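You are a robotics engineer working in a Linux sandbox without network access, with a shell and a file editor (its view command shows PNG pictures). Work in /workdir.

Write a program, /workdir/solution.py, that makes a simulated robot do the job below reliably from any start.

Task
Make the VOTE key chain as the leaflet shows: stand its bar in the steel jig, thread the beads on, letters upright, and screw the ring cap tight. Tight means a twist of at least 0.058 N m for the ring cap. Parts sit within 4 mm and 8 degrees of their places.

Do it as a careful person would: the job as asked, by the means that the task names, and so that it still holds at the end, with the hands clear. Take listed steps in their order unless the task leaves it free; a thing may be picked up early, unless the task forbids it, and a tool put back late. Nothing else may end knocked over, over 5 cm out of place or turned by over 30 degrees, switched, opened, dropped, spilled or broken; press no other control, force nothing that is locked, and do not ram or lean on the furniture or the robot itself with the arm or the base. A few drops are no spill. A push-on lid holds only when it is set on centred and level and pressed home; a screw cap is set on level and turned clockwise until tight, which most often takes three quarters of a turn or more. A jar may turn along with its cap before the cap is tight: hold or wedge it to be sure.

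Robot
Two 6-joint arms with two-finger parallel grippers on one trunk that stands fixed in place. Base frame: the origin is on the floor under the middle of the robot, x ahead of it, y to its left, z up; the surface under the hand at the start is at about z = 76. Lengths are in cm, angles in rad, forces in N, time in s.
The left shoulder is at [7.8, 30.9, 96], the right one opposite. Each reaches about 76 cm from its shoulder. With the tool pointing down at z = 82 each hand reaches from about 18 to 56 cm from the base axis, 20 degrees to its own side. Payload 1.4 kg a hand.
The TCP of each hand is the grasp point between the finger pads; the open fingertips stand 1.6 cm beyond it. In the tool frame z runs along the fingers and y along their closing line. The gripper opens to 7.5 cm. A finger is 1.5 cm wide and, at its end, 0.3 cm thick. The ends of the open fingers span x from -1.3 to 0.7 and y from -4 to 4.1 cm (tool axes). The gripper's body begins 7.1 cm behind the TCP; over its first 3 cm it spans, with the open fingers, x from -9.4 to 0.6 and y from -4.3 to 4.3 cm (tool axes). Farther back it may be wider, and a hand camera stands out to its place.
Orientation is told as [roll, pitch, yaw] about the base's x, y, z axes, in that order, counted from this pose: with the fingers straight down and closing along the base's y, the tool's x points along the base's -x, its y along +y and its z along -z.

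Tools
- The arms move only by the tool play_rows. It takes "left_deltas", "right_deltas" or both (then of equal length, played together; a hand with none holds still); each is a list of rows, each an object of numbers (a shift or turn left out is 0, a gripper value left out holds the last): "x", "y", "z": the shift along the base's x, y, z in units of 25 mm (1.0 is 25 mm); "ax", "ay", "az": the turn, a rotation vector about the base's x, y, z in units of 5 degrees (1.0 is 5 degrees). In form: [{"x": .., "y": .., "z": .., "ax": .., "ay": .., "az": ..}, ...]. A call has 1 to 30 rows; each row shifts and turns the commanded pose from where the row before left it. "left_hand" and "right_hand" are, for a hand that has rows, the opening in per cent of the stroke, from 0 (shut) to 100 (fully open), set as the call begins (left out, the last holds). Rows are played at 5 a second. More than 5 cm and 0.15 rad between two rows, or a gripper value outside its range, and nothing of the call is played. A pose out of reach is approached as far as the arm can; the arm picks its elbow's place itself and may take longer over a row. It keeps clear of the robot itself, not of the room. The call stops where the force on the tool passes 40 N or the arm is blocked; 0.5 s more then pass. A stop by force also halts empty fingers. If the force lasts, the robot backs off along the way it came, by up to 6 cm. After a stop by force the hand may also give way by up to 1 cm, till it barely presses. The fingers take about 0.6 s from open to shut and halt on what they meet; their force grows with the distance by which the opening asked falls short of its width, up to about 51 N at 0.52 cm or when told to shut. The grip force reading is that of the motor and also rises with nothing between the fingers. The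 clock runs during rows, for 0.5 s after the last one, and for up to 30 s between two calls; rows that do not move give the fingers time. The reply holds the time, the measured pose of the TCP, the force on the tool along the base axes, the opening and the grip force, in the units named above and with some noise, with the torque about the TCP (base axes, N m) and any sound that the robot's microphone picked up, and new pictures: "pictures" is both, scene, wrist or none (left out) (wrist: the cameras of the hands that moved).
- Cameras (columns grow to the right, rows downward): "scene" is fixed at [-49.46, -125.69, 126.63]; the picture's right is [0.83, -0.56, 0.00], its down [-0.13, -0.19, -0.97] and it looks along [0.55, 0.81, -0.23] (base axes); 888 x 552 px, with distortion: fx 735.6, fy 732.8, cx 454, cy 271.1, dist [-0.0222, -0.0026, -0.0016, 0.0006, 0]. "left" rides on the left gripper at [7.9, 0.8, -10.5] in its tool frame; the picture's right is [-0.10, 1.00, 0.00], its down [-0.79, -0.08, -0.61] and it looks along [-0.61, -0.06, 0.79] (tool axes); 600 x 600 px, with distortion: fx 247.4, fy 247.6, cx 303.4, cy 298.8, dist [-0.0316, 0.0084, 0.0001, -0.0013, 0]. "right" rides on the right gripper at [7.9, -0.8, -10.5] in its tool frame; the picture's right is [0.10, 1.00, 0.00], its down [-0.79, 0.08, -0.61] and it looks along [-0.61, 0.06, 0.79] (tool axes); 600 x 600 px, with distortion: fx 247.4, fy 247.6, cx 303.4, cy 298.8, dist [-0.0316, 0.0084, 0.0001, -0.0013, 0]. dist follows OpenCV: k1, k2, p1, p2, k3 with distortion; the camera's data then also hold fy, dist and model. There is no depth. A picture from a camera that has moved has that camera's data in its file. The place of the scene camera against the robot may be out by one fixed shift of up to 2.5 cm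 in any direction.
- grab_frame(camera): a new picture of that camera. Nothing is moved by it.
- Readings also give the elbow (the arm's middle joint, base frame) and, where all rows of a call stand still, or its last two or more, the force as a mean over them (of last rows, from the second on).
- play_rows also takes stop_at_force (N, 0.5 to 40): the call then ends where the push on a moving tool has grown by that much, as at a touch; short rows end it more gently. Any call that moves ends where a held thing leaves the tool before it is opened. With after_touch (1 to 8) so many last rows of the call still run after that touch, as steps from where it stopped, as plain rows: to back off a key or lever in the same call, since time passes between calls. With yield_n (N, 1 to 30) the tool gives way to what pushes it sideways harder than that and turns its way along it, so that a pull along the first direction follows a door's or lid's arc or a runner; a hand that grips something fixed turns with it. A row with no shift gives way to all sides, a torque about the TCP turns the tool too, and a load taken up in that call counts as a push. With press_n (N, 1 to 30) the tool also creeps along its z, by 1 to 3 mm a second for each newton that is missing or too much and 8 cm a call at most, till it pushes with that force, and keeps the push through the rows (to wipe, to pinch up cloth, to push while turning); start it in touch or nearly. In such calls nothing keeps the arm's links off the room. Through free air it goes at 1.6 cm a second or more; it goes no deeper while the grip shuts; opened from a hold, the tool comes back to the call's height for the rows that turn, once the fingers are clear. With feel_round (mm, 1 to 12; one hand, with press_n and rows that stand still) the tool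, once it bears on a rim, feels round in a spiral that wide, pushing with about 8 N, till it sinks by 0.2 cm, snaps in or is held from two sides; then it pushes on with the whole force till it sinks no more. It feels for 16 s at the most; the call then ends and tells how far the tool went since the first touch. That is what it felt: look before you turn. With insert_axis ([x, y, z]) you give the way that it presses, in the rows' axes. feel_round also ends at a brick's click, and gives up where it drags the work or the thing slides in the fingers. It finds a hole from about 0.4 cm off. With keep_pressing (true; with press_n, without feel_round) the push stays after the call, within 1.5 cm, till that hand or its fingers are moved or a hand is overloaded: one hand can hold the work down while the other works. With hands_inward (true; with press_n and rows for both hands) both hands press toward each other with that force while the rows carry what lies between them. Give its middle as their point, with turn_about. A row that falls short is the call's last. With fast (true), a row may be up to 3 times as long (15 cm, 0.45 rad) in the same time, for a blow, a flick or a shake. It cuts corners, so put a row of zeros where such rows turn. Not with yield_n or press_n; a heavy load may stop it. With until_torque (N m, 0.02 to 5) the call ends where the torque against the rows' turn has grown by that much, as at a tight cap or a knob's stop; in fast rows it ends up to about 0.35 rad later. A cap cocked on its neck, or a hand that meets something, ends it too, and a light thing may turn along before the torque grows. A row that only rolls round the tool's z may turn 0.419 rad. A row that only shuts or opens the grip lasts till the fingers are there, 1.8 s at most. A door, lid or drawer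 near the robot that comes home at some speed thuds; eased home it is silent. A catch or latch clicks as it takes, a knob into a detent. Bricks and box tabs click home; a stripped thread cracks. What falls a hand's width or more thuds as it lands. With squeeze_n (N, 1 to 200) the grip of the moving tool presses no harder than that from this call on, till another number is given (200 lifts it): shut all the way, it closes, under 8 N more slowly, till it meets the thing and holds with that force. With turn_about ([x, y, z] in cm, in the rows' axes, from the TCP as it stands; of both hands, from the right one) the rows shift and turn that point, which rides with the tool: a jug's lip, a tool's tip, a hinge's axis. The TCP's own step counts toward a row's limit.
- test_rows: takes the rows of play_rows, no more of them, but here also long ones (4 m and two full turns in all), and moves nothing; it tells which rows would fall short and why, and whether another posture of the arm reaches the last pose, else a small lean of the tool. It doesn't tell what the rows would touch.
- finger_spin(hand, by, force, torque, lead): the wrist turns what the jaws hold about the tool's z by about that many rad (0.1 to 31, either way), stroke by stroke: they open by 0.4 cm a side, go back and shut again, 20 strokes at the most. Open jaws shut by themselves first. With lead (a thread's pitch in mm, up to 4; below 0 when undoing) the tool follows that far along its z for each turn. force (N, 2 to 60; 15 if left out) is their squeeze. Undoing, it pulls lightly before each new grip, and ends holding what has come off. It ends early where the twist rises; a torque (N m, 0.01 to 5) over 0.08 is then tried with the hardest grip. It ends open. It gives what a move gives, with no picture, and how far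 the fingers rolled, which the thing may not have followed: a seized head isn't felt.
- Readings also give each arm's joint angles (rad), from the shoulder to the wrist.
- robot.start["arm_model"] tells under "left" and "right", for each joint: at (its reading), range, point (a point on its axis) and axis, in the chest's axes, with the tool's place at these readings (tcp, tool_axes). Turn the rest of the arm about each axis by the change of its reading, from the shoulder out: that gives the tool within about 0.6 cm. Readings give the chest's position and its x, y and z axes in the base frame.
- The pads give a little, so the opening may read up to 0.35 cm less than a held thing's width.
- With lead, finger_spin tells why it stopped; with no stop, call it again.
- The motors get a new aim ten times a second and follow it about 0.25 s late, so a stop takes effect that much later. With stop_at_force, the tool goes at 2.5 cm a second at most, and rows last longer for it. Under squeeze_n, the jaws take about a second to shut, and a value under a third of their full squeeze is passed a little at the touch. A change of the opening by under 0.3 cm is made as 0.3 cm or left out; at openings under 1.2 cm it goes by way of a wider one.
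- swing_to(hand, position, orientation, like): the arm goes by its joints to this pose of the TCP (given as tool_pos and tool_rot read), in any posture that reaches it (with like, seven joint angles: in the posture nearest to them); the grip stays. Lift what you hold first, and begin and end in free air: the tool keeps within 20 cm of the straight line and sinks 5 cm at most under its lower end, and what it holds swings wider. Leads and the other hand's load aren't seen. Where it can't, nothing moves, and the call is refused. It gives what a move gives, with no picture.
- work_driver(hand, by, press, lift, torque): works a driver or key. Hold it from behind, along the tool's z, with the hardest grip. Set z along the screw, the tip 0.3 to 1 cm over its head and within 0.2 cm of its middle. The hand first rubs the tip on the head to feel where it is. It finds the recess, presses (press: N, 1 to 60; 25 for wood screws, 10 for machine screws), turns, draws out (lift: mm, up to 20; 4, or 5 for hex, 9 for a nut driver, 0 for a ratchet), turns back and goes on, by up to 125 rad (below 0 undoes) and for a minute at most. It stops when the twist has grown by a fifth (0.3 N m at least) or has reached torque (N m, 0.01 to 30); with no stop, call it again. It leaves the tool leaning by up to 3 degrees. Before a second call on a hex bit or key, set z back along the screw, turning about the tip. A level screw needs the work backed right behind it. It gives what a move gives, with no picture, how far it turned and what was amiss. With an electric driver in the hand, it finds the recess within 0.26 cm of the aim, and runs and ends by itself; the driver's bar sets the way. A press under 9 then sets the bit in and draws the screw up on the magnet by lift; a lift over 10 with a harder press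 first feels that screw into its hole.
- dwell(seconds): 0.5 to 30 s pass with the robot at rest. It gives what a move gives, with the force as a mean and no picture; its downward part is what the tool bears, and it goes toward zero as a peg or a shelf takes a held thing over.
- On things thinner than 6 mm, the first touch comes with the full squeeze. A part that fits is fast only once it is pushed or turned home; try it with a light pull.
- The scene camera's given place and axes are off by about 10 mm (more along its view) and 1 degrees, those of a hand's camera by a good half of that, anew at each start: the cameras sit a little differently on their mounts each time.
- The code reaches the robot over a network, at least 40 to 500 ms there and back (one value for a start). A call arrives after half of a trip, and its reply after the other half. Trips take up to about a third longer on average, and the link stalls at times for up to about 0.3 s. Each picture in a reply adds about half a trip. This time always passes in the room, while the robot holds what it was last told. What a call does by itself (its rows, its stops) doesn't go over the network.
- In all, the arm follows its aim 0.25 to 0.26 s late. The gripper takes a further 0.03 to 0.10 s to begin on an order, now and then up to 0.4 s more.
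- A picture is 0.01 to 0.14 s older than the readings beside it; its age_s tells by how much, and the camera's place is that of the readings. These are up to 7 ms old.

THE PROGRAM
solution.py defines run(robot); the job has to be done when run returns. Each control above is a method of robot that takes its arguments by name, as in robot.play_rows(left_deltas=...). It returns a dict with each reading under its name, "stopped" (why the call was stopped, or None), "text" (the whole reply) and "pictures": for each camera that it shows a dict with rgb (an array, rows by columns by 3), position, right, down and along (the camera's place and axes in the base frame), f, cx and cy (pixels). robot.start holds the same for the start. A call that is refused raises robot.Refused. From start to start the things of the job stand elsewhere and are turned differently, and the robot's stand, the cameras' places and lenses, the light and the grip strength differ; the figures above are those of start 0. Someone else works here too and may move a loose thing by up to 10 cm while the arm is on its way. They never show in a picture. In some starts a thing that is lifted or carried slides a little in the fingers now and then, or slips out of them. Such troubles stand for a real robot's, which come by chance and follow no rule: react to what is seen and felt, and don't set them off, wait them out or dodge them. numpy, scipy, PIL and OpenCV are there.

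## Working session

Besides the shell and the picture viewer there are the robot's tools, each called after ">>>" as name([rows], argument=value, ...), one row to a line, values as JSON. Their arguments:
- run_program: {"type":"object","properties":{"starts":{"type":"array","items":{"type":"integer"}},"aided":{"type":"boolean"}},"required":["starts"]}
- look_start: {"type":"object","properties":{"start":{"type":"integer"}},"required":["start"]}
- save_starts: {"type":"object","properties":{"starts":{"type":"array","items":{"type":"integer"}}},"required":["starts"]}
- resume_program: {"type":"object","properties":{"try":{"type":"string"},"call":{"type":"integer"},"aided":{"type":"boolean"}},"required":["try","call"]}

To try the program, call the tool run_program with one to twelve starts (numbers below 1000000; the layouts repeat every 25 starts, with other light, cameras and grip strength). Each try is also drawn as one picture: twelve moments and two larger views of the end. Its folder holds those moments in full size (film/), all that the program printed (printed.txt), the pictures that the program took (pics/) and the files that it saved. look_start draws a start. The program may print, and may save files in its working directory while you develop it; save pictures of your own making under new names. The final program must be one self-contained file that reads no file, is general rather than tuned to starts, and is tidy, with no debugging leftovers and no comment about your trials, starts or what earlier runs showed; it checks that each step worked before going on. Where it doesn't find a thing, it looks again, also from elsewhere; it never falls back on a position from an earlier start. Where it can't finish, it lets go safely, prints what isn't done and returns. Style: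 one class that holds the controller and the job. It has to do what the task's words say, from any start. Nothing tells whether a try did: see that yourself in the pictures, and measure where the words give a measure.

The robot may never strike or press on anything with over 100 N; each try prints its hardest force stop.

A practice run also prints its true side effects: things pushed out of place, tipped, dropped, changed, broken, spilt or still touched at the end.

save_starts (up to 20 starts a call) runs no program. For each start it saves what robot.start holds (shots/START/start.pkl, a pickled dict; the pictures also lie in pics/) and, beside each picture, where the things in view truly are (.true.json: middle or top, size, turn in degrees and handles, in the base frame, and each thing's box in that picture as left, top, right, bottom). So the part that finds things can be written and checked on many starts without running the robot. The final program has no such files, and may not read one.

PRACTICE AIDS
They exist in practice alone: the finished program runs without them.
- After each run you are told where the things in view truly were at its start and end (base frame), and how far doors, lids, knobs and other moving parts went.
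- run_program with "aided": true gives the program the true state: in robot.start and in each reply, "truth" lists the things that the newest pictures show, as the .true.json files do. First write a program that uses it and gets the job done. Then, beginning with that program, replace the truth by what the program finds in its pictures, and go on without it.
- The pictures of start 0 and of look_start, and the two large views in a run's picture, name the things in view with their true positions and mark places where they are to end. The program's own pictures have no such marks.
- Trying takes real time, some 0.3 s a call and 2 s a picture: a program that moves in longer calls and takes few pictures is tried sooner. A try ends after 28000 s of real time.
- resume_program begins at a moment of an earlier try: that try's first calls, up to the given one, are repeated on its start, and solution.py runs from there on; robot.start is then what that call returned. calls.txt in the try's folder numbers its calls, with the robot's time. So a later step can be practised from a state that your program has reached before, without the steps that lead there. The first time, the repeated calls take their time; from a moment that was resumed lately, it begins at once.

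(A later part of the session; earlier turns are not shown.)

```bash
cd /workdir; ls dev dev/old; wc -l dev/p*.py; cat dev/build.sh; cat dev/ed.py; cat solution.py
```

```text
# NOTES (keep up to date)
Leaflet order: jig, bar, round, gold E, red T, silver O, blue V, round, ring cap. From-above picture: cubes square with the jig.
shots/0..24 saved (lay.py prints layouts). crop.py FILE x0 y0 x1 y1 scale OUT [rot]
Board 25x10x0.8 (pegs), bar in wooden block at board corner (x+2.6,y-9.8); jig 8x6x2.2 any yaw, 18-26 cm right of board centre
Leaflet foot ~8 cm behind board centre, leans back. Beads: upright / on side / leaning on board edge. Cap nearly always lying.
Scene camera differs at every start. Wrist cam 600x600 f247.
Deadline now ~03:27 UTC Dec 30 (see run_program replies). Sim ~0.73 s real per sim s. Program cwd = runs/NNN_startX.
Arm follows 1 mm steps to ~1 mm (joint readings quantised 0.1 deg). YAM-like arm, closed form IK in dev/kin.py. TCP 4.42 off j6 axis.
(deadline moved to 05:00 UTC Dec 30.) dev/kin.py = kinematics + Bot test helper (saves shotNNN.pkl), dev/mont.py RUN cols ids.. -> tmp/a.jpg
Reported wrist-cam poses are ~0.5-1 cm / 2-4 deg off. Truth 'box' is not usable for PnP. Wrist pics: gripper fills lower half (view rotated 180).
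Leaflet leans back; beads/cap can be close to it -> pitch tool forward (fingers' straight side faces camera, tool +x).
dev:
__pycache__
ba.py
build.sh
cal.py
ed.py
errfit.py
fing.py
kin.py
main.py
mklev.py
mont.py
off.py
offplan.py
old
ov.py
p1.py
p2.py
p2b.py
p3.py
p4.py
p5.py
p6.py
p7.py
truecam.py
wrap.py
zoom.py

dev/old:
p1.py
p2.py
p2b.py
p3.py
p4.py
p5.py
p6.py
p7.py
  293 dev/p1.py
  319 dev/p2.py
  179 dev/p2b.py
  131 dev/p3.py
  244 dev/p4.py
  143 dev/p5.py
  166 dev/p6.py
  201 dev/p7.py
 1676 total
cd /workdir/dev; cat p1.py p2.py p2b.py p3.py p4.py $(ls p5.py p6.py p7.py 2>/dev/null) > main.py; python3 -c "import main"
def sub(f,a,b,cnt=1):
    f='/workdir/dev/'+f; s=open(f).read(); assert a in s,(f,a); open(f,'w').write(s.replace(a,b,cnt))
def cut(f,a,b,new):
    f='/workdir/dev/'+f; s=open(f).read(); i=s.index(a); k=s.index(b,i) if b else len(s); open(f,'w').write(s[:i]+new+s[k:])
import sys; sys.path.insert(0,'/workdir/dev')
from wrap import *
@guarded
def run(robot):
    j=restore(robot,'/workdir/runs/011_start7/ck_bar.pkl'); h='right'
    j.park('left')
    j.travel(h,pose(aim(0.3,0.4),[38,-18,86]))
    q0=joints_for(j.command[h],h); out=[]
    def go(d,rows=1):
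        q=q0+rad(d); j.move({h:[arm_chain(q,h)[1]]*rows}); out.append(np.r_[d,np.degrees(j.joints(h)-q0)]); np.save("fr.npy",out)
    one=np.ones(6)
    for d in np.r_[0:1.6:0.15,1.5:-1.6:-0.15,-1.5:0.1:0.3]: go(d*one)
    for k in range(3): go(0*one,5)
    for d in (1.5,0,-1.5,0,1,0,-1,0,0.6,0,-0.6,0): go(d*one)
    # decaying wiggles
    r=np.random.default_rng(0)
    for amp in (1.0,0.7,0.5):
      for k in range(4):
        d=r.uniform(-0.7,0.7,6)
        path=[arm_chain(q0+rad(d+amp*a*one),h)[1] for a in (0,1,1,0,-0.8,-0.8,0.6,0.6,-0.45,-0.45,0.3,0.3,-0.15,-0.15,0)]
        j.move({h:path}); out.append(np.r_[d,np.degrees(j.joints(h)-q0)]); np.save("fr.npy",out)
    np.save('fr.npy',out)
```

```bash
cd /workdir; cat dev/p1.py
```

```text
"""Assembles the VOTE key chain: bar into the jig, six beads on, ring cap screwed tight.

Lengths are in cm and angles in rad. A pose is a 4 x 4 matrix in the base frame.
"""
import functools
import itertools
from types import SimpleNamespace as Record

import cv2
import numpy as np
from scipy import ndimage, stats
from scipy.spatial import distance
from scipy.spatial.transform import Rotation

HANDS = ("right", "left")
OTHER = {"right": "left", "left": "right"}
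SIDE = {"right": -1.0, "left": 1.0}
UP = np.array([0.0, 0.0, 1.0])
DOWN = np.diag([-1.0, 1.0, -1.0])
rad = np.radians
norm = np.linalg.norm

# The arms: link lengths, the wrist's centre in the tool frame and the joints' ranges.
UPPER_ARM, FOREARM, FOREARM_BEND, WRIST_LINK, SHOULDER_OUT = 26.4, 25.225, 0.2402, 7.4, 2.0
WRIST = np.array([-4.42, 0.0, -16.63])
JOINT_LOW = np.array([-1.7, -1.536, 0.42, -1.536, -1.536, -2.059])
JOINT_HIGH = np.array([1.7, 2.059, 3.054, 1.536, 1.536, 2.059])
# How far an arm's errors may go: six joint offsets, and its camera's turn and shift.
ARM_ERROR = np.r_[rad([1.2, 0.7, 0.6, 2.0, 1.5, 2.5]), rad([0.5] * 3), [0.6] * 3]
ARM_NOISE = np.r_[rad([0.1] * 3), [0.06] * 3]
# A finger in the tool frame: z, its back edge's x, its front edge's x and its thickness there.
FINGER = np.array([[1.6, -0.45, 0.55, 0.3], [1.0, -0.85, 0.8, 0.4], [0.0, -1.6, 0.85, 0.55], [-1.3, -2.5, 0.95, 0.85],
                   [-4.8, -5.2, 1.25, 2.5], [-6.2, -9.4, 1.3, 2.5]])
STROKE, HOVER, SQUEEZE = 7.5, 4.5, 25.0
BEADS = ["first round", "E", "T", "O", "V", "last round"]
TABLE = 76.0
BENCH, TILE = ((28.0, -42.0), (68.0, 42.0)), 5.2
# Where the right and the left hand look from at first: x, y, z, and yaw and pitch in degrees.
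SCAN = [((36, -30, 97, 0, 20), (34, 30, 97, 0, 20)), ((43, -24, 95, 60, 10), (42, 22, 95, -65, 12)),
        ((41, -32, 94, -20, 3), (41, 4, 95, -20, 25)), ((41, -16, 94, 5, 8), (40, 16, 94, -10, 5)),
        ((41, -2, 95, 20, 22), (41, 30, 94, 25, 3)), ((39, 8, 95, 70, 30), (33, 40, 95, -35, 40)),
        ((34, -20, 95, -25, 40), (38, 20, 96, 35, 35))]


# ---------------------------------------------------------------- geometry

def rot(vector):
    return cv2.Rodrigues(np.asarray(vector, float))[0]


def rotvec(R):
    return Rotation.from_matrix(R).as_rotvec()


def rx(angle):
    return rot([angle, 0.0, 0.0])


def ry(angle):
    return rot([0.0, angle, 0.0])


def rz(angle):
    return rot([0.0, 0.0, angle])


def pose(R=None, p=(0.0, 0.0, 0.0)):
    T = np.eye(4)
    if R is not None:
        T[:3, :3] = R
    T[:3, 3] = p
    return T


def inv(T):
    return pose(T[:3, :3].T, -T[:3, :3].T @ T[:3, 3])


def apply(T, points):
    return np.asarray(points, float) @ T[:3, :3].T + T[:3, 3]


def unit(v):
    return v / (norm(v, axis=-1, keepdims=True) + 1e-12)


def shifted(T, by):
    return pose(T[:3, :3], T[:3, 3] + by)


def nudged(T, step):
    """T turned about its own origin by step[:3] and shifted by step[3:]."""
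    return pose(rot(step[:3]) @ T[:3, :3], T[:3, 3] + step[3:])


def between(A, B):
    """The step that nudges A onto B."""
    return np.r_[rotvec(B[:3, :3] @ A[:3, :3].T), B[:3, 3] - A[:3, 3]]


def aim(yaw, pitch):
    """The tool's axes, leaning by pitch from straight down with its fingers toward yaw."""
    return rz(yaw) @ ry(-pitch) @ DOWN


def wrap(angle, period=2 * np.pi):
    return (angle + period / 2) % period - period / 2


def heading(v):
    return np.arctan2(v[1], v[0])


def angle_between(a, b):
    return np.arccos(np.clip(unit(a) @ unit(b), -1.0, 1.0))


def turn_onto(a, b):
    """The smallest rotation that takes direction a to direction b."""
    return rot(unit(np.cross(a, b)) * angle_between(a, b))


# ---------------------------------------------------------------- the arms

def shoulder(hand):
    return np.array([6.0, 30.0 * SIDE[hand], 96.0])


def joints_for(T, hand):
    """The joint angles that put the tool at T, or None beyond the arm's length."""
    wrist = apply(T, WRIST) - shoulder(hand)
    swing = heading(wrist)
    M = rz(-swing) @ T[:3, :3] @ DOWN
    slope = np.pi + np.arctan2(M[0, 2], M[2, 2])
    out = np.hypot(wrist[0], wrist[1]) - SHOULDER_OUT - WRIST_LINK * np.sin(slope)
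    up = wrist[2] - WRIST_LINK * np.cos(slope)
    cosine = (out ** 2 + up ** 2 - UPPER_ARM ** 2 - FOREARM ** 2) / (2 * UPPER_ARM * FOREARM)
    if abs(cosine) > 1:
        return None
    bend = np.arccos(cosine)
    lift = np.arctan2(out, up) - np.arctan2(FOREARM * np.sin(bend), UPPER_ARM + FOREARM * cosine)
    elbow = bend + FOREARM_BEND
    return np.array([swing, lift, elbow, slope - lift - elbow,
                     np.arcsin(np.clip(-M[1, 2], -1, 1)), -np.arctan2(M[1, 0], M[1, 1])])


def arm_chain(q, hand):
    """The shoulder, elbow, forearm's end and wrist centre, and the tool's pose, at these joint angles."""
    Z = rz(q[0])
    slopes = np.array([np.pi / 2, q[1], q[1] + q[2] - FOREARM_BEND, q[1] + q[2] + q[3]])
    lengths = np.array([SHOULDER_OUT, UPPER_ARM, FOREARM, WRIST_LINK])
    links = np.c_[lengths * np.sin(slopes), np.zeros(4), lengths * np.cos(slopes)]
    points = shoulder(hand) + np.cumsum(links, axis=0) @ Z.T
    R = Z @ ry(slopes[3] - np.pi) @ rx(q[4]) @ rz(-q[5]) @ DOWN
    return points, pose(R, points[3] - R @ WRIST)


def joint_margin(T, hand):
    """How far the nearest joint is from its end with the tool at T; negative out of reach."""
    q = joints_for(T, hand)
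    return -1.0 if q is None else min((q - JOINT_LOW).min(), (JOINT_HIGH - q).min())


def joint_error(q, hand, error):
    """What the joints truly stand beyond their readings: their offsets, and their sag under the arm's weight."""
    (root, elbow, forearm, wrist), T = arm_chain(q, hand)
    palm, slope = apply(T, [-4.4, 0.0, -11.0]), q[1] + q[2] + q[3]
    out, side = np.array([np.cos(q[0]), np.sin(q[0]), 0.0]), np.array([-np.sin(q[0]), np.cos(q[0]), 0.0])
    shoulder_sag = 0.0033 * (elbow - root) + 0.0015 * (forearm - root) + 0.0022 * (wrist - root) + 0.0026 * (palm - root)
    pitch_sag = 0.028 * (palm - forearm) + 0.024 * (wrist - forearm)
    side_sag = 0.056 * (palm - wrist) @ side * np.cos(slope)
    return error[:6] + rad([0.0, shoulder_sag @ out, 0.0, pitch_sag @ out, side_sag, 0.0])


def reading_pose(reply, hand):
    return pose(Rotation.from_euler("xyz", reply[hand + "_tool_rot"]).as_matrix() @ DOWN, reply[hand + "_tool_pos"])


# ---------------------------------------------------------------- cameras

def camera_pose(picture):
    u, _, v = np.linalg.svd(np.array([picture["right"], picture["down"], picture["along"]], float).T)
    return pose(u @ v, picture["position"])


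def lens_of(picture):
    K = np.array([[picture["f"], 0, picture["cx"]], [0, picture.get("fy", picture["f"]), picture["cy"]], [0, 0, 1.0]])
    return K, np.array(picture.get("dist", np.zeros(5)), float)


def to_pixels(view, local):
    """Pixels of points given in the camera's frame; points behind it land far outside the picture."""
    K, (k1, k2, p1, p2, _) = view.lens
    depth = np.maximum(local[..., 2], 1e-3)
    x, y = np.clip(local[..., 0] / depth, -3, 3), np.clip(local[..., 1] / depth, -3, 3)
    r2 = x * x + y * y
    radial = 1 + r2 * (k1 + k2 * r2)
    u = x * radial + 2 * p1 * x * y + p2 * (r2 + 2 * x * x)
    v = y * radial + 2 * p2 * x * y + p1 * (r2 + 2 * y * y)
    return np.stack([K[0, 0] * u + K[0, 2], K[1, 1] * v + K[1, 2]], axis=-1)


def project(view, points):
    return to_pixels(view, (np.asarray(points, float) - view.T[:3, 3]) @ view.T[:3, :3])


def rays(view, pixels):
    """Unit rays through pixels, in the camera's frame."""
    flat = cv2.undistortPoints(np.asarray(pixels, float).reshape(-1, 1, 2), *view.lens)[:, 0]
    return unit(np.c_[flat, np.ones(len(flat))])


def sample(image, pixels):
    """The image's values at any array of pixels, read between them; 0 outside."""
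    flat = pixels.reshape(-1, 2).astype(np.float32)
    count = len(flat)
    flat = np.pad(flat, ((0, -count % 256), (0, 0))).reshape(-1, 256, 2)
    values = cv2.remap(image, flat, None, cv2.INTER_LINEAR)
    return values.reshape((-1,) + image.shape[2:])[:count].reshape(pixels.shape[:-1] + image.shape[2:])


def find_features(view):
    sift = cv2.SIFT_create(1300, contrastThreshold=0.015, enable_precise_upscale=True)
    grey = cv2.cvtColor(view.rgb, cv2.COLOR_RGB2GRAY)
    points, descriptors = sift.detectAndCompute(grey, cv2.erode(np.uint8(view.clear > 0.5), np.ones((19, 19))))
    if len(points) < 8:
        return None
    return rays(view, [k.pt for k in points]), np.sqrt(descriptors / descriptors.sum(1, keepdims=True))


def match_features(a, b):
    """The rays of the features that two views share, or None where they share too few."""
    if a.features is None or b.features is None or norm(a.T[:3, 3] - b.T[:3, 3]) < 1.5:
        return None
    alike = a.features[1] @ b.features[1].T
    rows, best, back = np.arange(len(alike)), alike.argmax(1), alike.argmax(0)
    first = alike[rows, best]
    alike[rows, best] = 0
    good = (back[best] == rows) & (1 - first < 0.6 * (1 - alike.max(1)))
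    return (a.features[0][good], b.features[0][best[good]]) if good.sum() >= 12 else None


def epipolar(Ta, Tb, rays_a, rays_b):
    """By how many pixels paired rays miss each other, and how nudging either camera changes that."""
    a, b, base = rays_a @ Ta[:3, :3].T, rays_b @ Tb[:3, :3].T, Tb[:3, 3] - Ta[:3, 3]
    normal, ta, bt = np.cross(a, b), np.cross(base, a), np.cross(b, base)
    scale = np.sqrt((ta ** 2).sum(1) + (bt ** 2).sum(1) + 1e-4)[:, None]
    miss = (normal @ base)[:, None] / scale
    by_shift = (normal - miss * (np.cross(a, ta) + np.cross(bt, b)) / scale) / scale
    return 250 * miss[:, 0], 250 * np.hstack([np.cross(a, bt) / scale, -by_shift, np.cross(b, ta) / scale, by_shift])


def robust_normal(miss, slope, spread):
    """Normal equations that discount misses well over spread."""
    weight = 1 / (1 + (miss / spread) ** 2) ** 2 / (2 * spread) ** 2
    return slope.T @ (slope * weight[:, None]), slope.T @ (weight * miss)


def expected_camera(view, error):
    """Where an arm with these errors holds the camera of a view."""
    tool = arm_chain(view.q + joint_error(view.q, view.hand, error), view.hand)[1]
    return tool @ nudged(view.mount, error[6:])


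def adjust(views, pairs, errors, spreads):
    """Bundle adjustment: refines the views' poses and both arms' errors, in place."""
    count, size = len(views), len(ARM_ERROR)
    start = {hand: 6 * count + size * k for k, hand in enumerate(HANDS)}
    slopes = []
    for view in views:
        expected = expected_camera(view, errors[view.hand])
        tried = [between(expected, expected_camera(view, errors[view.hand] + 1e-4 * e)) / 1e-4 for e in np.eye(size)]
        slopes.append(np.hstack([np.eye(6), -np.array(tried).T]))
    for spread in spreads:
        H, g = np.zeros((6 * count + 2 * size,) * 2), np.zeros(6 * count + 2 * size)
        for i, j, rays_i, rays_j in pairs:
            block, pull = robust_normal(*epipolar(views[i].T, views[j].T, rays_i, rays_j), spread)
            at = np.r_[6 * i:6 * i + 6, 6 * j:6 * j + 6]
            H[np.ix_(at, at)] += block
            g[at] += pull
        for i, (view, J) in enumerate(zip(views, slopes)):
            at = np.r_[6 * i:6 * i + 6, start[view.hand]:start[view.hand] + size]
            H[np.ix_(at, at)] += J.T @ (J / ARM_NOISE[:, None] ** 2)
            g[at] += J.T @ (between(expected_camera(view, errors[view.hand]), view.T) / ARM_NOISE ** 2)
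        for hand in HANDS:
            at = np.arange(start[hand], start[hand] + size)
            H[at, at] += ARM_ERROR ** -2
            g[at] += errors[hand] / ARM_ERROR ** 2
        step = -np.linalg.solve(H, g)
        for i, view in enumerate(views):
            view.T = nudged(view.T, step[6 * i:6 * i + 6])
        for hand in HANDS:
            errors[hand] = errors[hand] + step[start[hand]:start[hand] + size]
```

```bash
cd /workdir; cat dev/p2.py
```

```text
# ---------------------------------------------------------------- the parts
# A bead's frame lies in its middle with z up its hole, the bar's and the cap's under their feet with the ring in
# the xz plane, and the board's and the jig's in the middle of their tops with x along them.

CUBE, BALL, BALL_HALF, BORE, SINK = 0.85, 0.9, 0.7, 0.26, 0.06
BOARD, JIG, SOCKET, SOCKET_DEPTH = (25.0, 10.0, 0.8), (8.0, 6.0, 2.2), 0.66, 1.4
LEAFLET, LEAFLET_LEAN, BLOCK, BLOCK_AT = (42.0, 30.4), rad(18), (3.3, 3.3, 1.2), (-9.8, -2.6, 0.0)
PEGS = [(x, y, 0.0) for x in (9.8, 3.4, -3.0) for y in (-2.6, 2.6)] + [(-9.8, 2.6, 0.0)]
FOOT, BAR_LENGTH, SHAFT = (1.2, 1.2, 2.4), 12.8, 0.2
BARREL, BARREL_LENGTH, DOME, RING, RING_HEIGHT, WIRE = 0.64, 1.1, 0.92, 1.35, 2.8, 0.13
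# Boxes (middle, size) that cover each kind of part.
SOLIDS = {"cube": [((0, 0, 0), (1.7, 1.7, 1.7))], "round": [((0, 0, 0), (1.6, 1.6, 1.5))],
          "jig": [((0, 0, -JIG[2] / 2), JIG)],
          "bar": [((0, 0, FOOT[2] / 2), FOOT), ((0, 0, BAR_LENGTH / 2), (0.5, 0.5, BAR_LENGTH))],
          "cap": [((0, 0, 0.7), (1.3, 1.3, 1.4)), ((0, 0, RING_HEIGHT), (3.0, 0.25, 3.0))]}
# The letters' outlines, anticlockwise, and whether they are lighter (1) or darker (-1) than their beads.
OVAL = np.array([(np.cos(a), np.sin(a)) for a in np.arange(12) * np.pi / 6])
LETTERS = {
    "T": (1, [[(-.15, -.6), (.15, -.6), (.15, .26), (.5, .26), (.5, .6), (-.5, .6), (-.5, .26), (-.15, .26)]]),
    "V": (1, [[(-.15, -.6), (.15, -.6), (.56, .6), (.26, .6), (0, -.23), (-.26, .6), (-.56, .6)]]),
    "E": (-1, [[(-.38, -.55), (.4, -.55), (.4, -.33), (-.13, -.33), (-.13, -.11), (.33, -.11), (.33, .11),
                (-.13, .11), (-.13, .33), (.4, .33), (.4, .55), (-.38, .55)]]),
    "O": (-1, [OVAL * 0.58, OVAL[::-1] * 0.35])}


def kind_of(name):
    return "cube" if name in LETTERS else name.split()[-1]


def corners_of(name):
    signs = np.array(list(itertools.product((-0.5, 0.5), (-0.5, 0.5), np.linspace(-0.5, 0.5, 5))))
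    return np.vstack([signs * size + centre for centre, size in SOLIDS[kind_of(name)]])


# A model is a function of the eye's place in the part's frame. It gives the edges seen from there, as rows of
# point, direction, weight of "lighter on its left" and weight of "an edge either way".

def edge(a, b, gap, light=0.0, plain=1.0):
    a, b = np.asarray(a, float), np.asarray(b, float)
    count = max(1, round(norm(b - a) / gap))
    along = (np.arange(count)[:, None] + 0.5) / count
    return np.hstack([a + along * (b - a), np.tile(np.r_[(b - a) / count, light, plain], (count, 1))])


def outline(points, gap, light=0.0, plain=1.0):
    return np.vstack([edge(a, b, gap, light, plain) for a, b in zip(points, np.roll(points, -1, axis=0))])


def circle(centre, axis, radius, count, light=0.0, plain=1.0):
    """A circle, anticlockwise as seen from where axis points."""
    axis = unit(np.asarray(axis, float))
    u = unit(np.cross(axis, [0.31, 0.83, 0.47]))
    v = np.cross(axis, u)
    angles = np.arange(count)[:, None] * 2 * np.pi / count
    spokes, ways = np.cos(angles) * u + np.sin(angles) * v, np.cos(angles) * v - np.sin(angles) * u
    return np.hstack([centre + radius * spokes, ways * radius * 2 * np.pi / count, np.tile([light, plain], (count, 1))])


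def box_edges(eye, centre, size, gap, rim=(0.0, 1.0), brim=(0.0, 0.4), rounding=0.0):
    """A box's edges, with one pair of weights for its outline and one for edges between two faces in view."""
    half, centre, rows = np.array(size) / 2, np.array(centre, float), []
    for k, (i, j) in enumerate(((1, 2), (2, 0), (0, 1))):
        for si, sj in itertools.product((-1, 1), repeat=2):
            seen = int(si * (eye[i] - centre[i]) > half[i]) + int(sj * (eye[j] - centre[j]) > half[j])
            if seen:
                middle, way = centre.copy(), np.eye(3)[k] * (half[k] - 2 * rounding)
                middle[[i, j]] += si * (half[i] - 0.3 * rounding), sj * (half[j] - 0.3 * rounding)
                inside = centre + (seen == 2) * half[2] * UP
                way *= 1 if np.cross(way, inside - middle) @ (eye - middle) > 0 else -1
                weights = rim if seen == 1 else (0.0, brim[1]) if k == 2 else brim
                rows.append(edge(middle - way, middle + way, gap, *weights))
    return rows


def rod_edges(eye, low, high, radius, gap):
    """The two sides of a round rod on the z axis."""
    side = radius * unit(np.cross(UP, eye))
    return [edge(s * side + low * UP, s * side + high * UP, gap) for s in (-1, 1)]


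@functools.cache
def cube_faces(letter):
    """Each face's normal and the edges of what is on it."""
    light, loops = LETTERS[letter]
    faces = [(s * UP, circle(s * (CUBE - SINK) * UP, s * UP, BORE, 10, -1.5, 0.0)) for s in (-1, 1)]
    for k in range(4):
        R = rz(k * np.pi / 2)
        strokes = [outline(np.c_[np.full(len(loop), CUBE), loop] @ R.T, 0.2, light, 0.0) for loop in loops]
        faces.append((R[:, 0], np.vstack(strokes)))
    return faces


def blank_model(eye):
    return np.vstack(box_edges(eye, (0, 0, 0), [2 * CUBE] * 3, 0.28, rounding=0.13))


def cube_model(letter, eye):
    faces = [rows for normal, rows in cube_faces(letter) if normal @ unit(eye - CUBE * normal) > 0.2]
    return np.vstack(faces + [blank_model(eye)])


def lump_model(eye):
    return circle(np.zeros(3), eye, 0.93, 20)


def round_model(eye):
    rim = circle(np.zeros(3), eye, BALL, 32)
    rows = [rim[np.abs(rim[:, 2]) < BALL_HALF]]
    for s in (-1, 1):
        flat = circle(s * BALL_HALF * UP, s * UP, np.sqrt(BALL ** 2 - BALL_HALF ** 2), 16)
        rows.append(flat[(flat[:, :2] @ eye[:2] + flat[:, 2] * eye[2]) * np.sign(s * eye[2]) < 0])
        if s * unit(eye)[2] > 0.25:
            rows.append(circle(s * (BALL_HALF - SINK) * UP, s * UP, BORE, 12, -2.0, 0.0))
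    return np.vstack(rows)


def cap_model(eye):
    wire = circle(RING_HEIGHT * UP, (0, 1, 0), RING, 28)
    wire = wire[wire[:, 2] > RING_HEIGHT - RING + 0.1]
    rows = rod_edges(eye, 0.05, BARREL_LENGTH, BARREL, 0.25)
    for s in (-1, 1):
        side = wire.copy()
        side[:, :3] += s * WIRE * unit(np.cross(wire[:, 3:6], eye - wire[:, :3]))
        side[:, 7] = 0.7
        rows.append(side)
    rim, dome = circle(np.zeros(3), UP, BARREL - 0.02, 16), circle(DOME * UP, eye - DOME * UP, BARREL, 16)
    rows += [rim if eye[2] < 0 else rim[rim[:, :2] @ eye[:2] > 0], dome[dome[:, 2] > DOME + 0.05]]
    if unit(eye)[2] < -0.25:
        rows.append(circle(0.05 * UP, -UP, 0.22, 8, -1.0, 0.0))
    return np.vstack(rows)


def bar_model(hidden, eye, covered=FOOT[2]):
    """The bar with its foot hidden up to that height, and its shaft up to covered."""
    rows = rod_edges(eye, covered + 0.2, BAR_LENGTH - 0.15, SHAFT, 0.4)
    tip = circle((BAR_LENGTH - SHAFT) * UP, eye - BAR_LENGTH * UP, SHAFT, 12, 0.0, 2.0)
    rows.append(tip[tip[:, 2] > BAR_LENGTH - SHAFT])
    if hidden < FOOT[2]:
        size = (FOOT[0], FOOT[1], FOOT[2] - hidden)
        rows += box_edges(eye, (0, 0, (hidden + FOOT[2]) / 2), size, 0.2, (-0.9, 0.1), (0.0, 0.1), 0.04)
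    return np.vstack(rows)


def jig_model(eye, empty=True):
    rows = box_edges(eye, (0, 0, -JIG[2] / 2), JIG, 0.5, brim=(0.0, 1.0), rounding=0.12)
    rows = [part for part in rows if part[:, 2].max() > -0.2]
    square = SOCKET * np.array([(1, 1, 0), (-1, 1, 0), (-1, -1, 0), (1, -1, 0)])
    return np.vstack(rows + [outline(square, 0.25, -1.5, 0.5)] * empty)


def board_model(eye):
    return np.vstack(box_edges(eye, (0, 0, -BOARD[2] / 2), BOARD, 0.6, (-0.5, 0.5), (1.0, 0.0), 0.1))


def block_model(eye):
    return np.vstack(box_edges(eye, BLOCK_AT + BLOCK[2] / 2 * UP, BLOCK, 0.4, brim=(0.0, 1.0), rounding=0.12))


def leaflet_model(eye):
    """The sheet and its dark picture, in a frame on its foot with x toward its back."""
    half, height = LEAFLET[0] / 2, LEAFLET[1]
    sheet = [(0, half, 0.4), (0, -half, 0.4), (0, -half, height), (0, half, height)]
    picture = [(0, -5.45, 1.7), (0, -14.55, 1.7), (0, -14.55, 8.4), (0, -5.45, 8.4)]
    return np.vstack([outline(sheet, 1.5, 0.0, 0.3), outline(picture, 0.6, -1.0, 0.0)])


def model_of(name):
    if name in LETTERS:
        return functools.partial(cube_model, name)
    return {"round": round_model, "cap": cap_model, "jig": jig_model, "bar": functools.partial(bar_model, 0.0)}[kind_of(name)]


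# ---------------------------------------------------------------- fitting models to pictures

LOOSE, SLIDING = (0.5, 0.5, 0.5, 0.8, 0.8, 0.8), (0.0, 0.0, 0.3, 0.8, 0.8, 0.0)


def close_up(view, centre, reach, blur):
    """A view's surroundings of centre, squarely seen, as a field of edge directions blurred by blur."""
    eye = view.T[:3, 3]
    far = norm(centre - eye)
    pixel = far / view.lens[0][0, 0]
    step = max(blur / 1.5, pixel / 1.6)
    z = unit(centre - eye)
    x = unit(np.cross(view.T[:3, 1], z))
    y = np.cross(z, x)
    grid = np.arange(-int(reach / step), int(reach / step) + 1) * step
    pixels = project(view, centre + grid[None, :, None] * x + grid[:, None, None] * y).astype(np.float32)
    source = view.rgb if step < 1.2 * pixel else cv2.GaussianBlur(view.rgb, (0, 0), 0.5 * step / pixel)
    image = cv2.remap(source, pixels, None, cv2.INTER_CUBIC).astype(np.float32)
    clear = cv2.remap(view.clear, pixels, None, cv2.INTER_NEAREST)
    clear = cv2.erode(clear, np.ones((3, 3), np.uint8))
    if clear.mean() < 0.15:
        return None
    soft = max(0.45 * blur, 0.45 * pixel)
    image /= image[clear > 0].mean() + 10
    spread = np.hypot(soft, pixel) / step
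    image = cv2.GaussianBlur(image, (0, 0), soft / step) - cv2.GaussianBlur(image, (0, 0), 2.3 * spread)
    gx, gy = (cv2.Sobel(image, cv2.CV_32F, *order, scale=0.31 * spread) for order in ((1, 0), (0, 1)))
    xx, yy, xy = (cv2.transform(a * b, np.full((1, 3), 1 / 3)) for a, b in ((gx, gx), (gy, gy), (gx, gy)))
    strength = np.sqrt(xx + yy) + 1e-6
    lx, ly = (cv2.transform(g, np.array([[0.3, 0.5, 0.2]])) for g in (gx, gy))
    plain, signed = clear / (strength * (strength + 0.12)), clear / (np.hypot(lx, ly) + 0.2)
    field = cv2.merge([(xx - yy) * plain, 2 * xy * plain, lx * signed, ly * signed])
    if blur > pixel:
        field = cv2.GaussianBlur(field, (0, 0), 0.6 * blur / step)
    return Record(field=field, clear=clear, eye=eye, axes=np.array([x, y, z]), focal=far / step,
                  middle=(len(grid) - 1) / 2, weight=1 / (far + 5))


def agreement(model, patches, T, Rs, ps):
    """How well the model agrees with the close-ups, from about -1 to 1, at each of many poses near T."""
    total, mass = np.zeros(len(ps)), 1e-9
    for patch in patches:
        rows = model(apply(inv(T), patch.eye))
        local = (apply(T, rows[:, :3]) - patch.eye) @ patch.axes.T
        way = rows[:, 3:6] @ (patch.axes @ T[:3, :3]).T
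        flat = way[:, :2] - way[:, 2:] * local[:, :2] / local[:, 2:]
        length = norm(flat, axis=1) + 1e-9
        nx, ny = flat[:, 1] / length, -flat[:, 0] / length
        mix = np.c_[rows[:, 7] * (nx * nx - ny * ny), rows[:, 7] * 2 * nx * ny, rows[:, 6] * nx, rows[:, 6] * ny]
        spots = np.float32(rows[:, :3]) @ np.float32(patch.axes @ Rs).transpose(0, 2, 1)
        spots += np.float32((ps - patch.eye) @ patch.axes.T)[:, None]
        pixels = spots[..., :2] * (np.float32(patch.focal) / spots[..., 2:]) + np.float32(patch.middle)
        values = cv2.remap(patch.field, pixels, None, cv2.INTER_LINEAR)
        total += patch.weight * (values.reshape(len(ps), -1) @ np.float32(mix * length[:, None]).ravel())
        seen = sample(patch.clear, local[:, :2] * patch.focal / local[:, 2:] + patch.middle)
        mass += patch.weight * (length * (np.abs(rows[:, 6]) + rows[:, 7])) @ (0.15 + 0.85 * seen)
    return total / mass


def close_ups(views, centre, reach, blur):
    return [patch for view in views if (patch := close_up(view, centre, reach, blur))]


def fit(model, views, T, sway=LOOSE, axes=np.eye(3), blurs=(0.2, 0.1, 0.05), pivot=None, trust=0.012):
    """The model's pose near T and its agreement there.

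    sway tells how far the pose may well be from T: turns about these axes through the pivot, and shifts along them.
    """
    points = model(apply(inv(T), views[0].T[:3, 3]))[:, :3]
    middle = (points.min(0) + points.max(0)) / 2
    pivot = middle if pivot is None else np.asarray(pivot, float)
    size, basis = norm(points - middle, axis=1).max(), np.kron(np.eye(2), axes) * sway
    random, mean, weights = np.random.default_rng(0), np.zeros(6), np.log(16.5 / np.arange(1, 17))
    weights /= weights.sum()

    def poses(tries):
        steps = np.atleast_2d(tries) @ basis.T
        Rs = Rotation.from_rotvec(steps[:, :3]).as_matrix() @ T[:3, :3]
        return Rs, apply(T, pivot) + steps[:, 3:] - Rs @ pivot

    found, patches = T, []
    for blur in blurs:
        patches = close_ups(views, apply(found, middle), 1.15 * size + 4 * blur + 0.3, blur)
        cover = np.diag(np.minimum(1.0, np.repeat([0.9 * blur / size, 0.8 * blur], 3) / (np.array(sway) + 1e-9)) ** 2)
        for _ in range(9 if blur == blurs[-1] else 6):
            steps = random.standard_normal((32, 6)) @ np.linalg.cholesky(cover + 1e-10 * np.eye(6)).T
            steps = np.vstack([steps, -steps])
            doubt = trust * np.log1p(((mean + steps) ** 2).sum(1) / 3)
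            best = steps[np.argsort(doubt - agreement(model, patches, found, *poses(mean + steps)))[:len(weights)]]
            mean, cover = mean + weights @ best, 0.35 * cover + 0.65 * (best.T * weights) @ best
            found = pose(*(part[0] for part in poses(mean)))
    return found, agreement(model, patches, found, *poses(mean))[0]


def best_of(model, views, centre, turns, shifts, blur, keep, pivot=(0, 0, 0), reach=3.0):
    """The few best poses that have one of these rotations and the pivot at one of these shifts from centre."""
    patches, found = close_ups(views, centre, reach, blur), []
    for R in turns:
        T = pose(R, centre - R @ pivot)
        scores = agreement(model, patches, T, np.broadcast_to(R, (len(shifts), 3, 3)), T[:3, 3] + shifts)
        found.append((scores.max(), shifted(T, shifts[scores.argmax()])))
    return [T for _, T in sorted(found, key=lambda pair: -pair[0])[:keep]]


def grid_of(reach, step, heights=(0.0,)):
    line = np.arange(-reach, reach + 1e-6, step)
    return np.array(list(itertools.product(line, line, heights)))


def views_of(views, centre, count, reach=1.0):
    """The nearest views that show centre unhidden, from sides as different as there are."""
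    ring = centre + reach * np.vstack([np.zeros(3), np.eye(3)[:2], -np.eye(3)[:2]])
    options = [view for view in views if sample(view.clear, project(view, ring)).mean() > 0.7]
    chosen = []
    while options and len(chosen) < count:
        def cost(view):
            sight = view.T[:3, 3] - centre
            apart = min([angle_between(sight, other.T[:3, 3] - centre) for other in chosen] + [0.5])
            return np.log(norm(sight)) - apart + 2 * max(0.0, 0.45 - unit(sight)[2])
        chosen.append(options.pop(int(np.argmin([cost(view) for view in options]))))
    return chosen


def plan_view(views, low, high, height, step, share=0.5):
    """The plane at this height from above (rows along x), white balanced, and the place of each of its pixels."""
    xs, ys = np.arange(low[0], high[0], step), np.arange(low[1], high[1], step)
    places = np.stack(np.broadcast_arrays(xs[:, None], ys[None, :], height), axis=-1)
    layers, merits = [], []
    for view in views:
        pixels = project(view, places).astype(np.float32)
        sight = view.T[:3, 3] - places
        far = norm(sight, axis=-1)
        merit = cv2.remap(view.clear, pixels, None, cv2.INTER_NEAREST) * (sight[..., 2] / far) ** 3 / far ** 2
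        layers.append(cv2.remap(view.rgb, pixels, None, cv2.INTER_LINEAR) / white_of(view))
        merits.append(np.float32(merit))
    merits = np.array(merits)
    merits = np.where(merits >= share * merits.max(0), merits, 0) + 1e-12
    return sum(layer * merit[..., None] for layer, merit in zip(layers, merits)) / merits.sum(0)[..., None], places


def white_of(view):
    """The colour that the bench and the leaflet have in a view."""
    colours = view.rgb[::6, ::6][view.clear[::6, ::6] > 0].astype(np.float32)
    light = colours.min(1)
    return np.median(colours[light >= np.percentile(light, 70)], axis=0)
```

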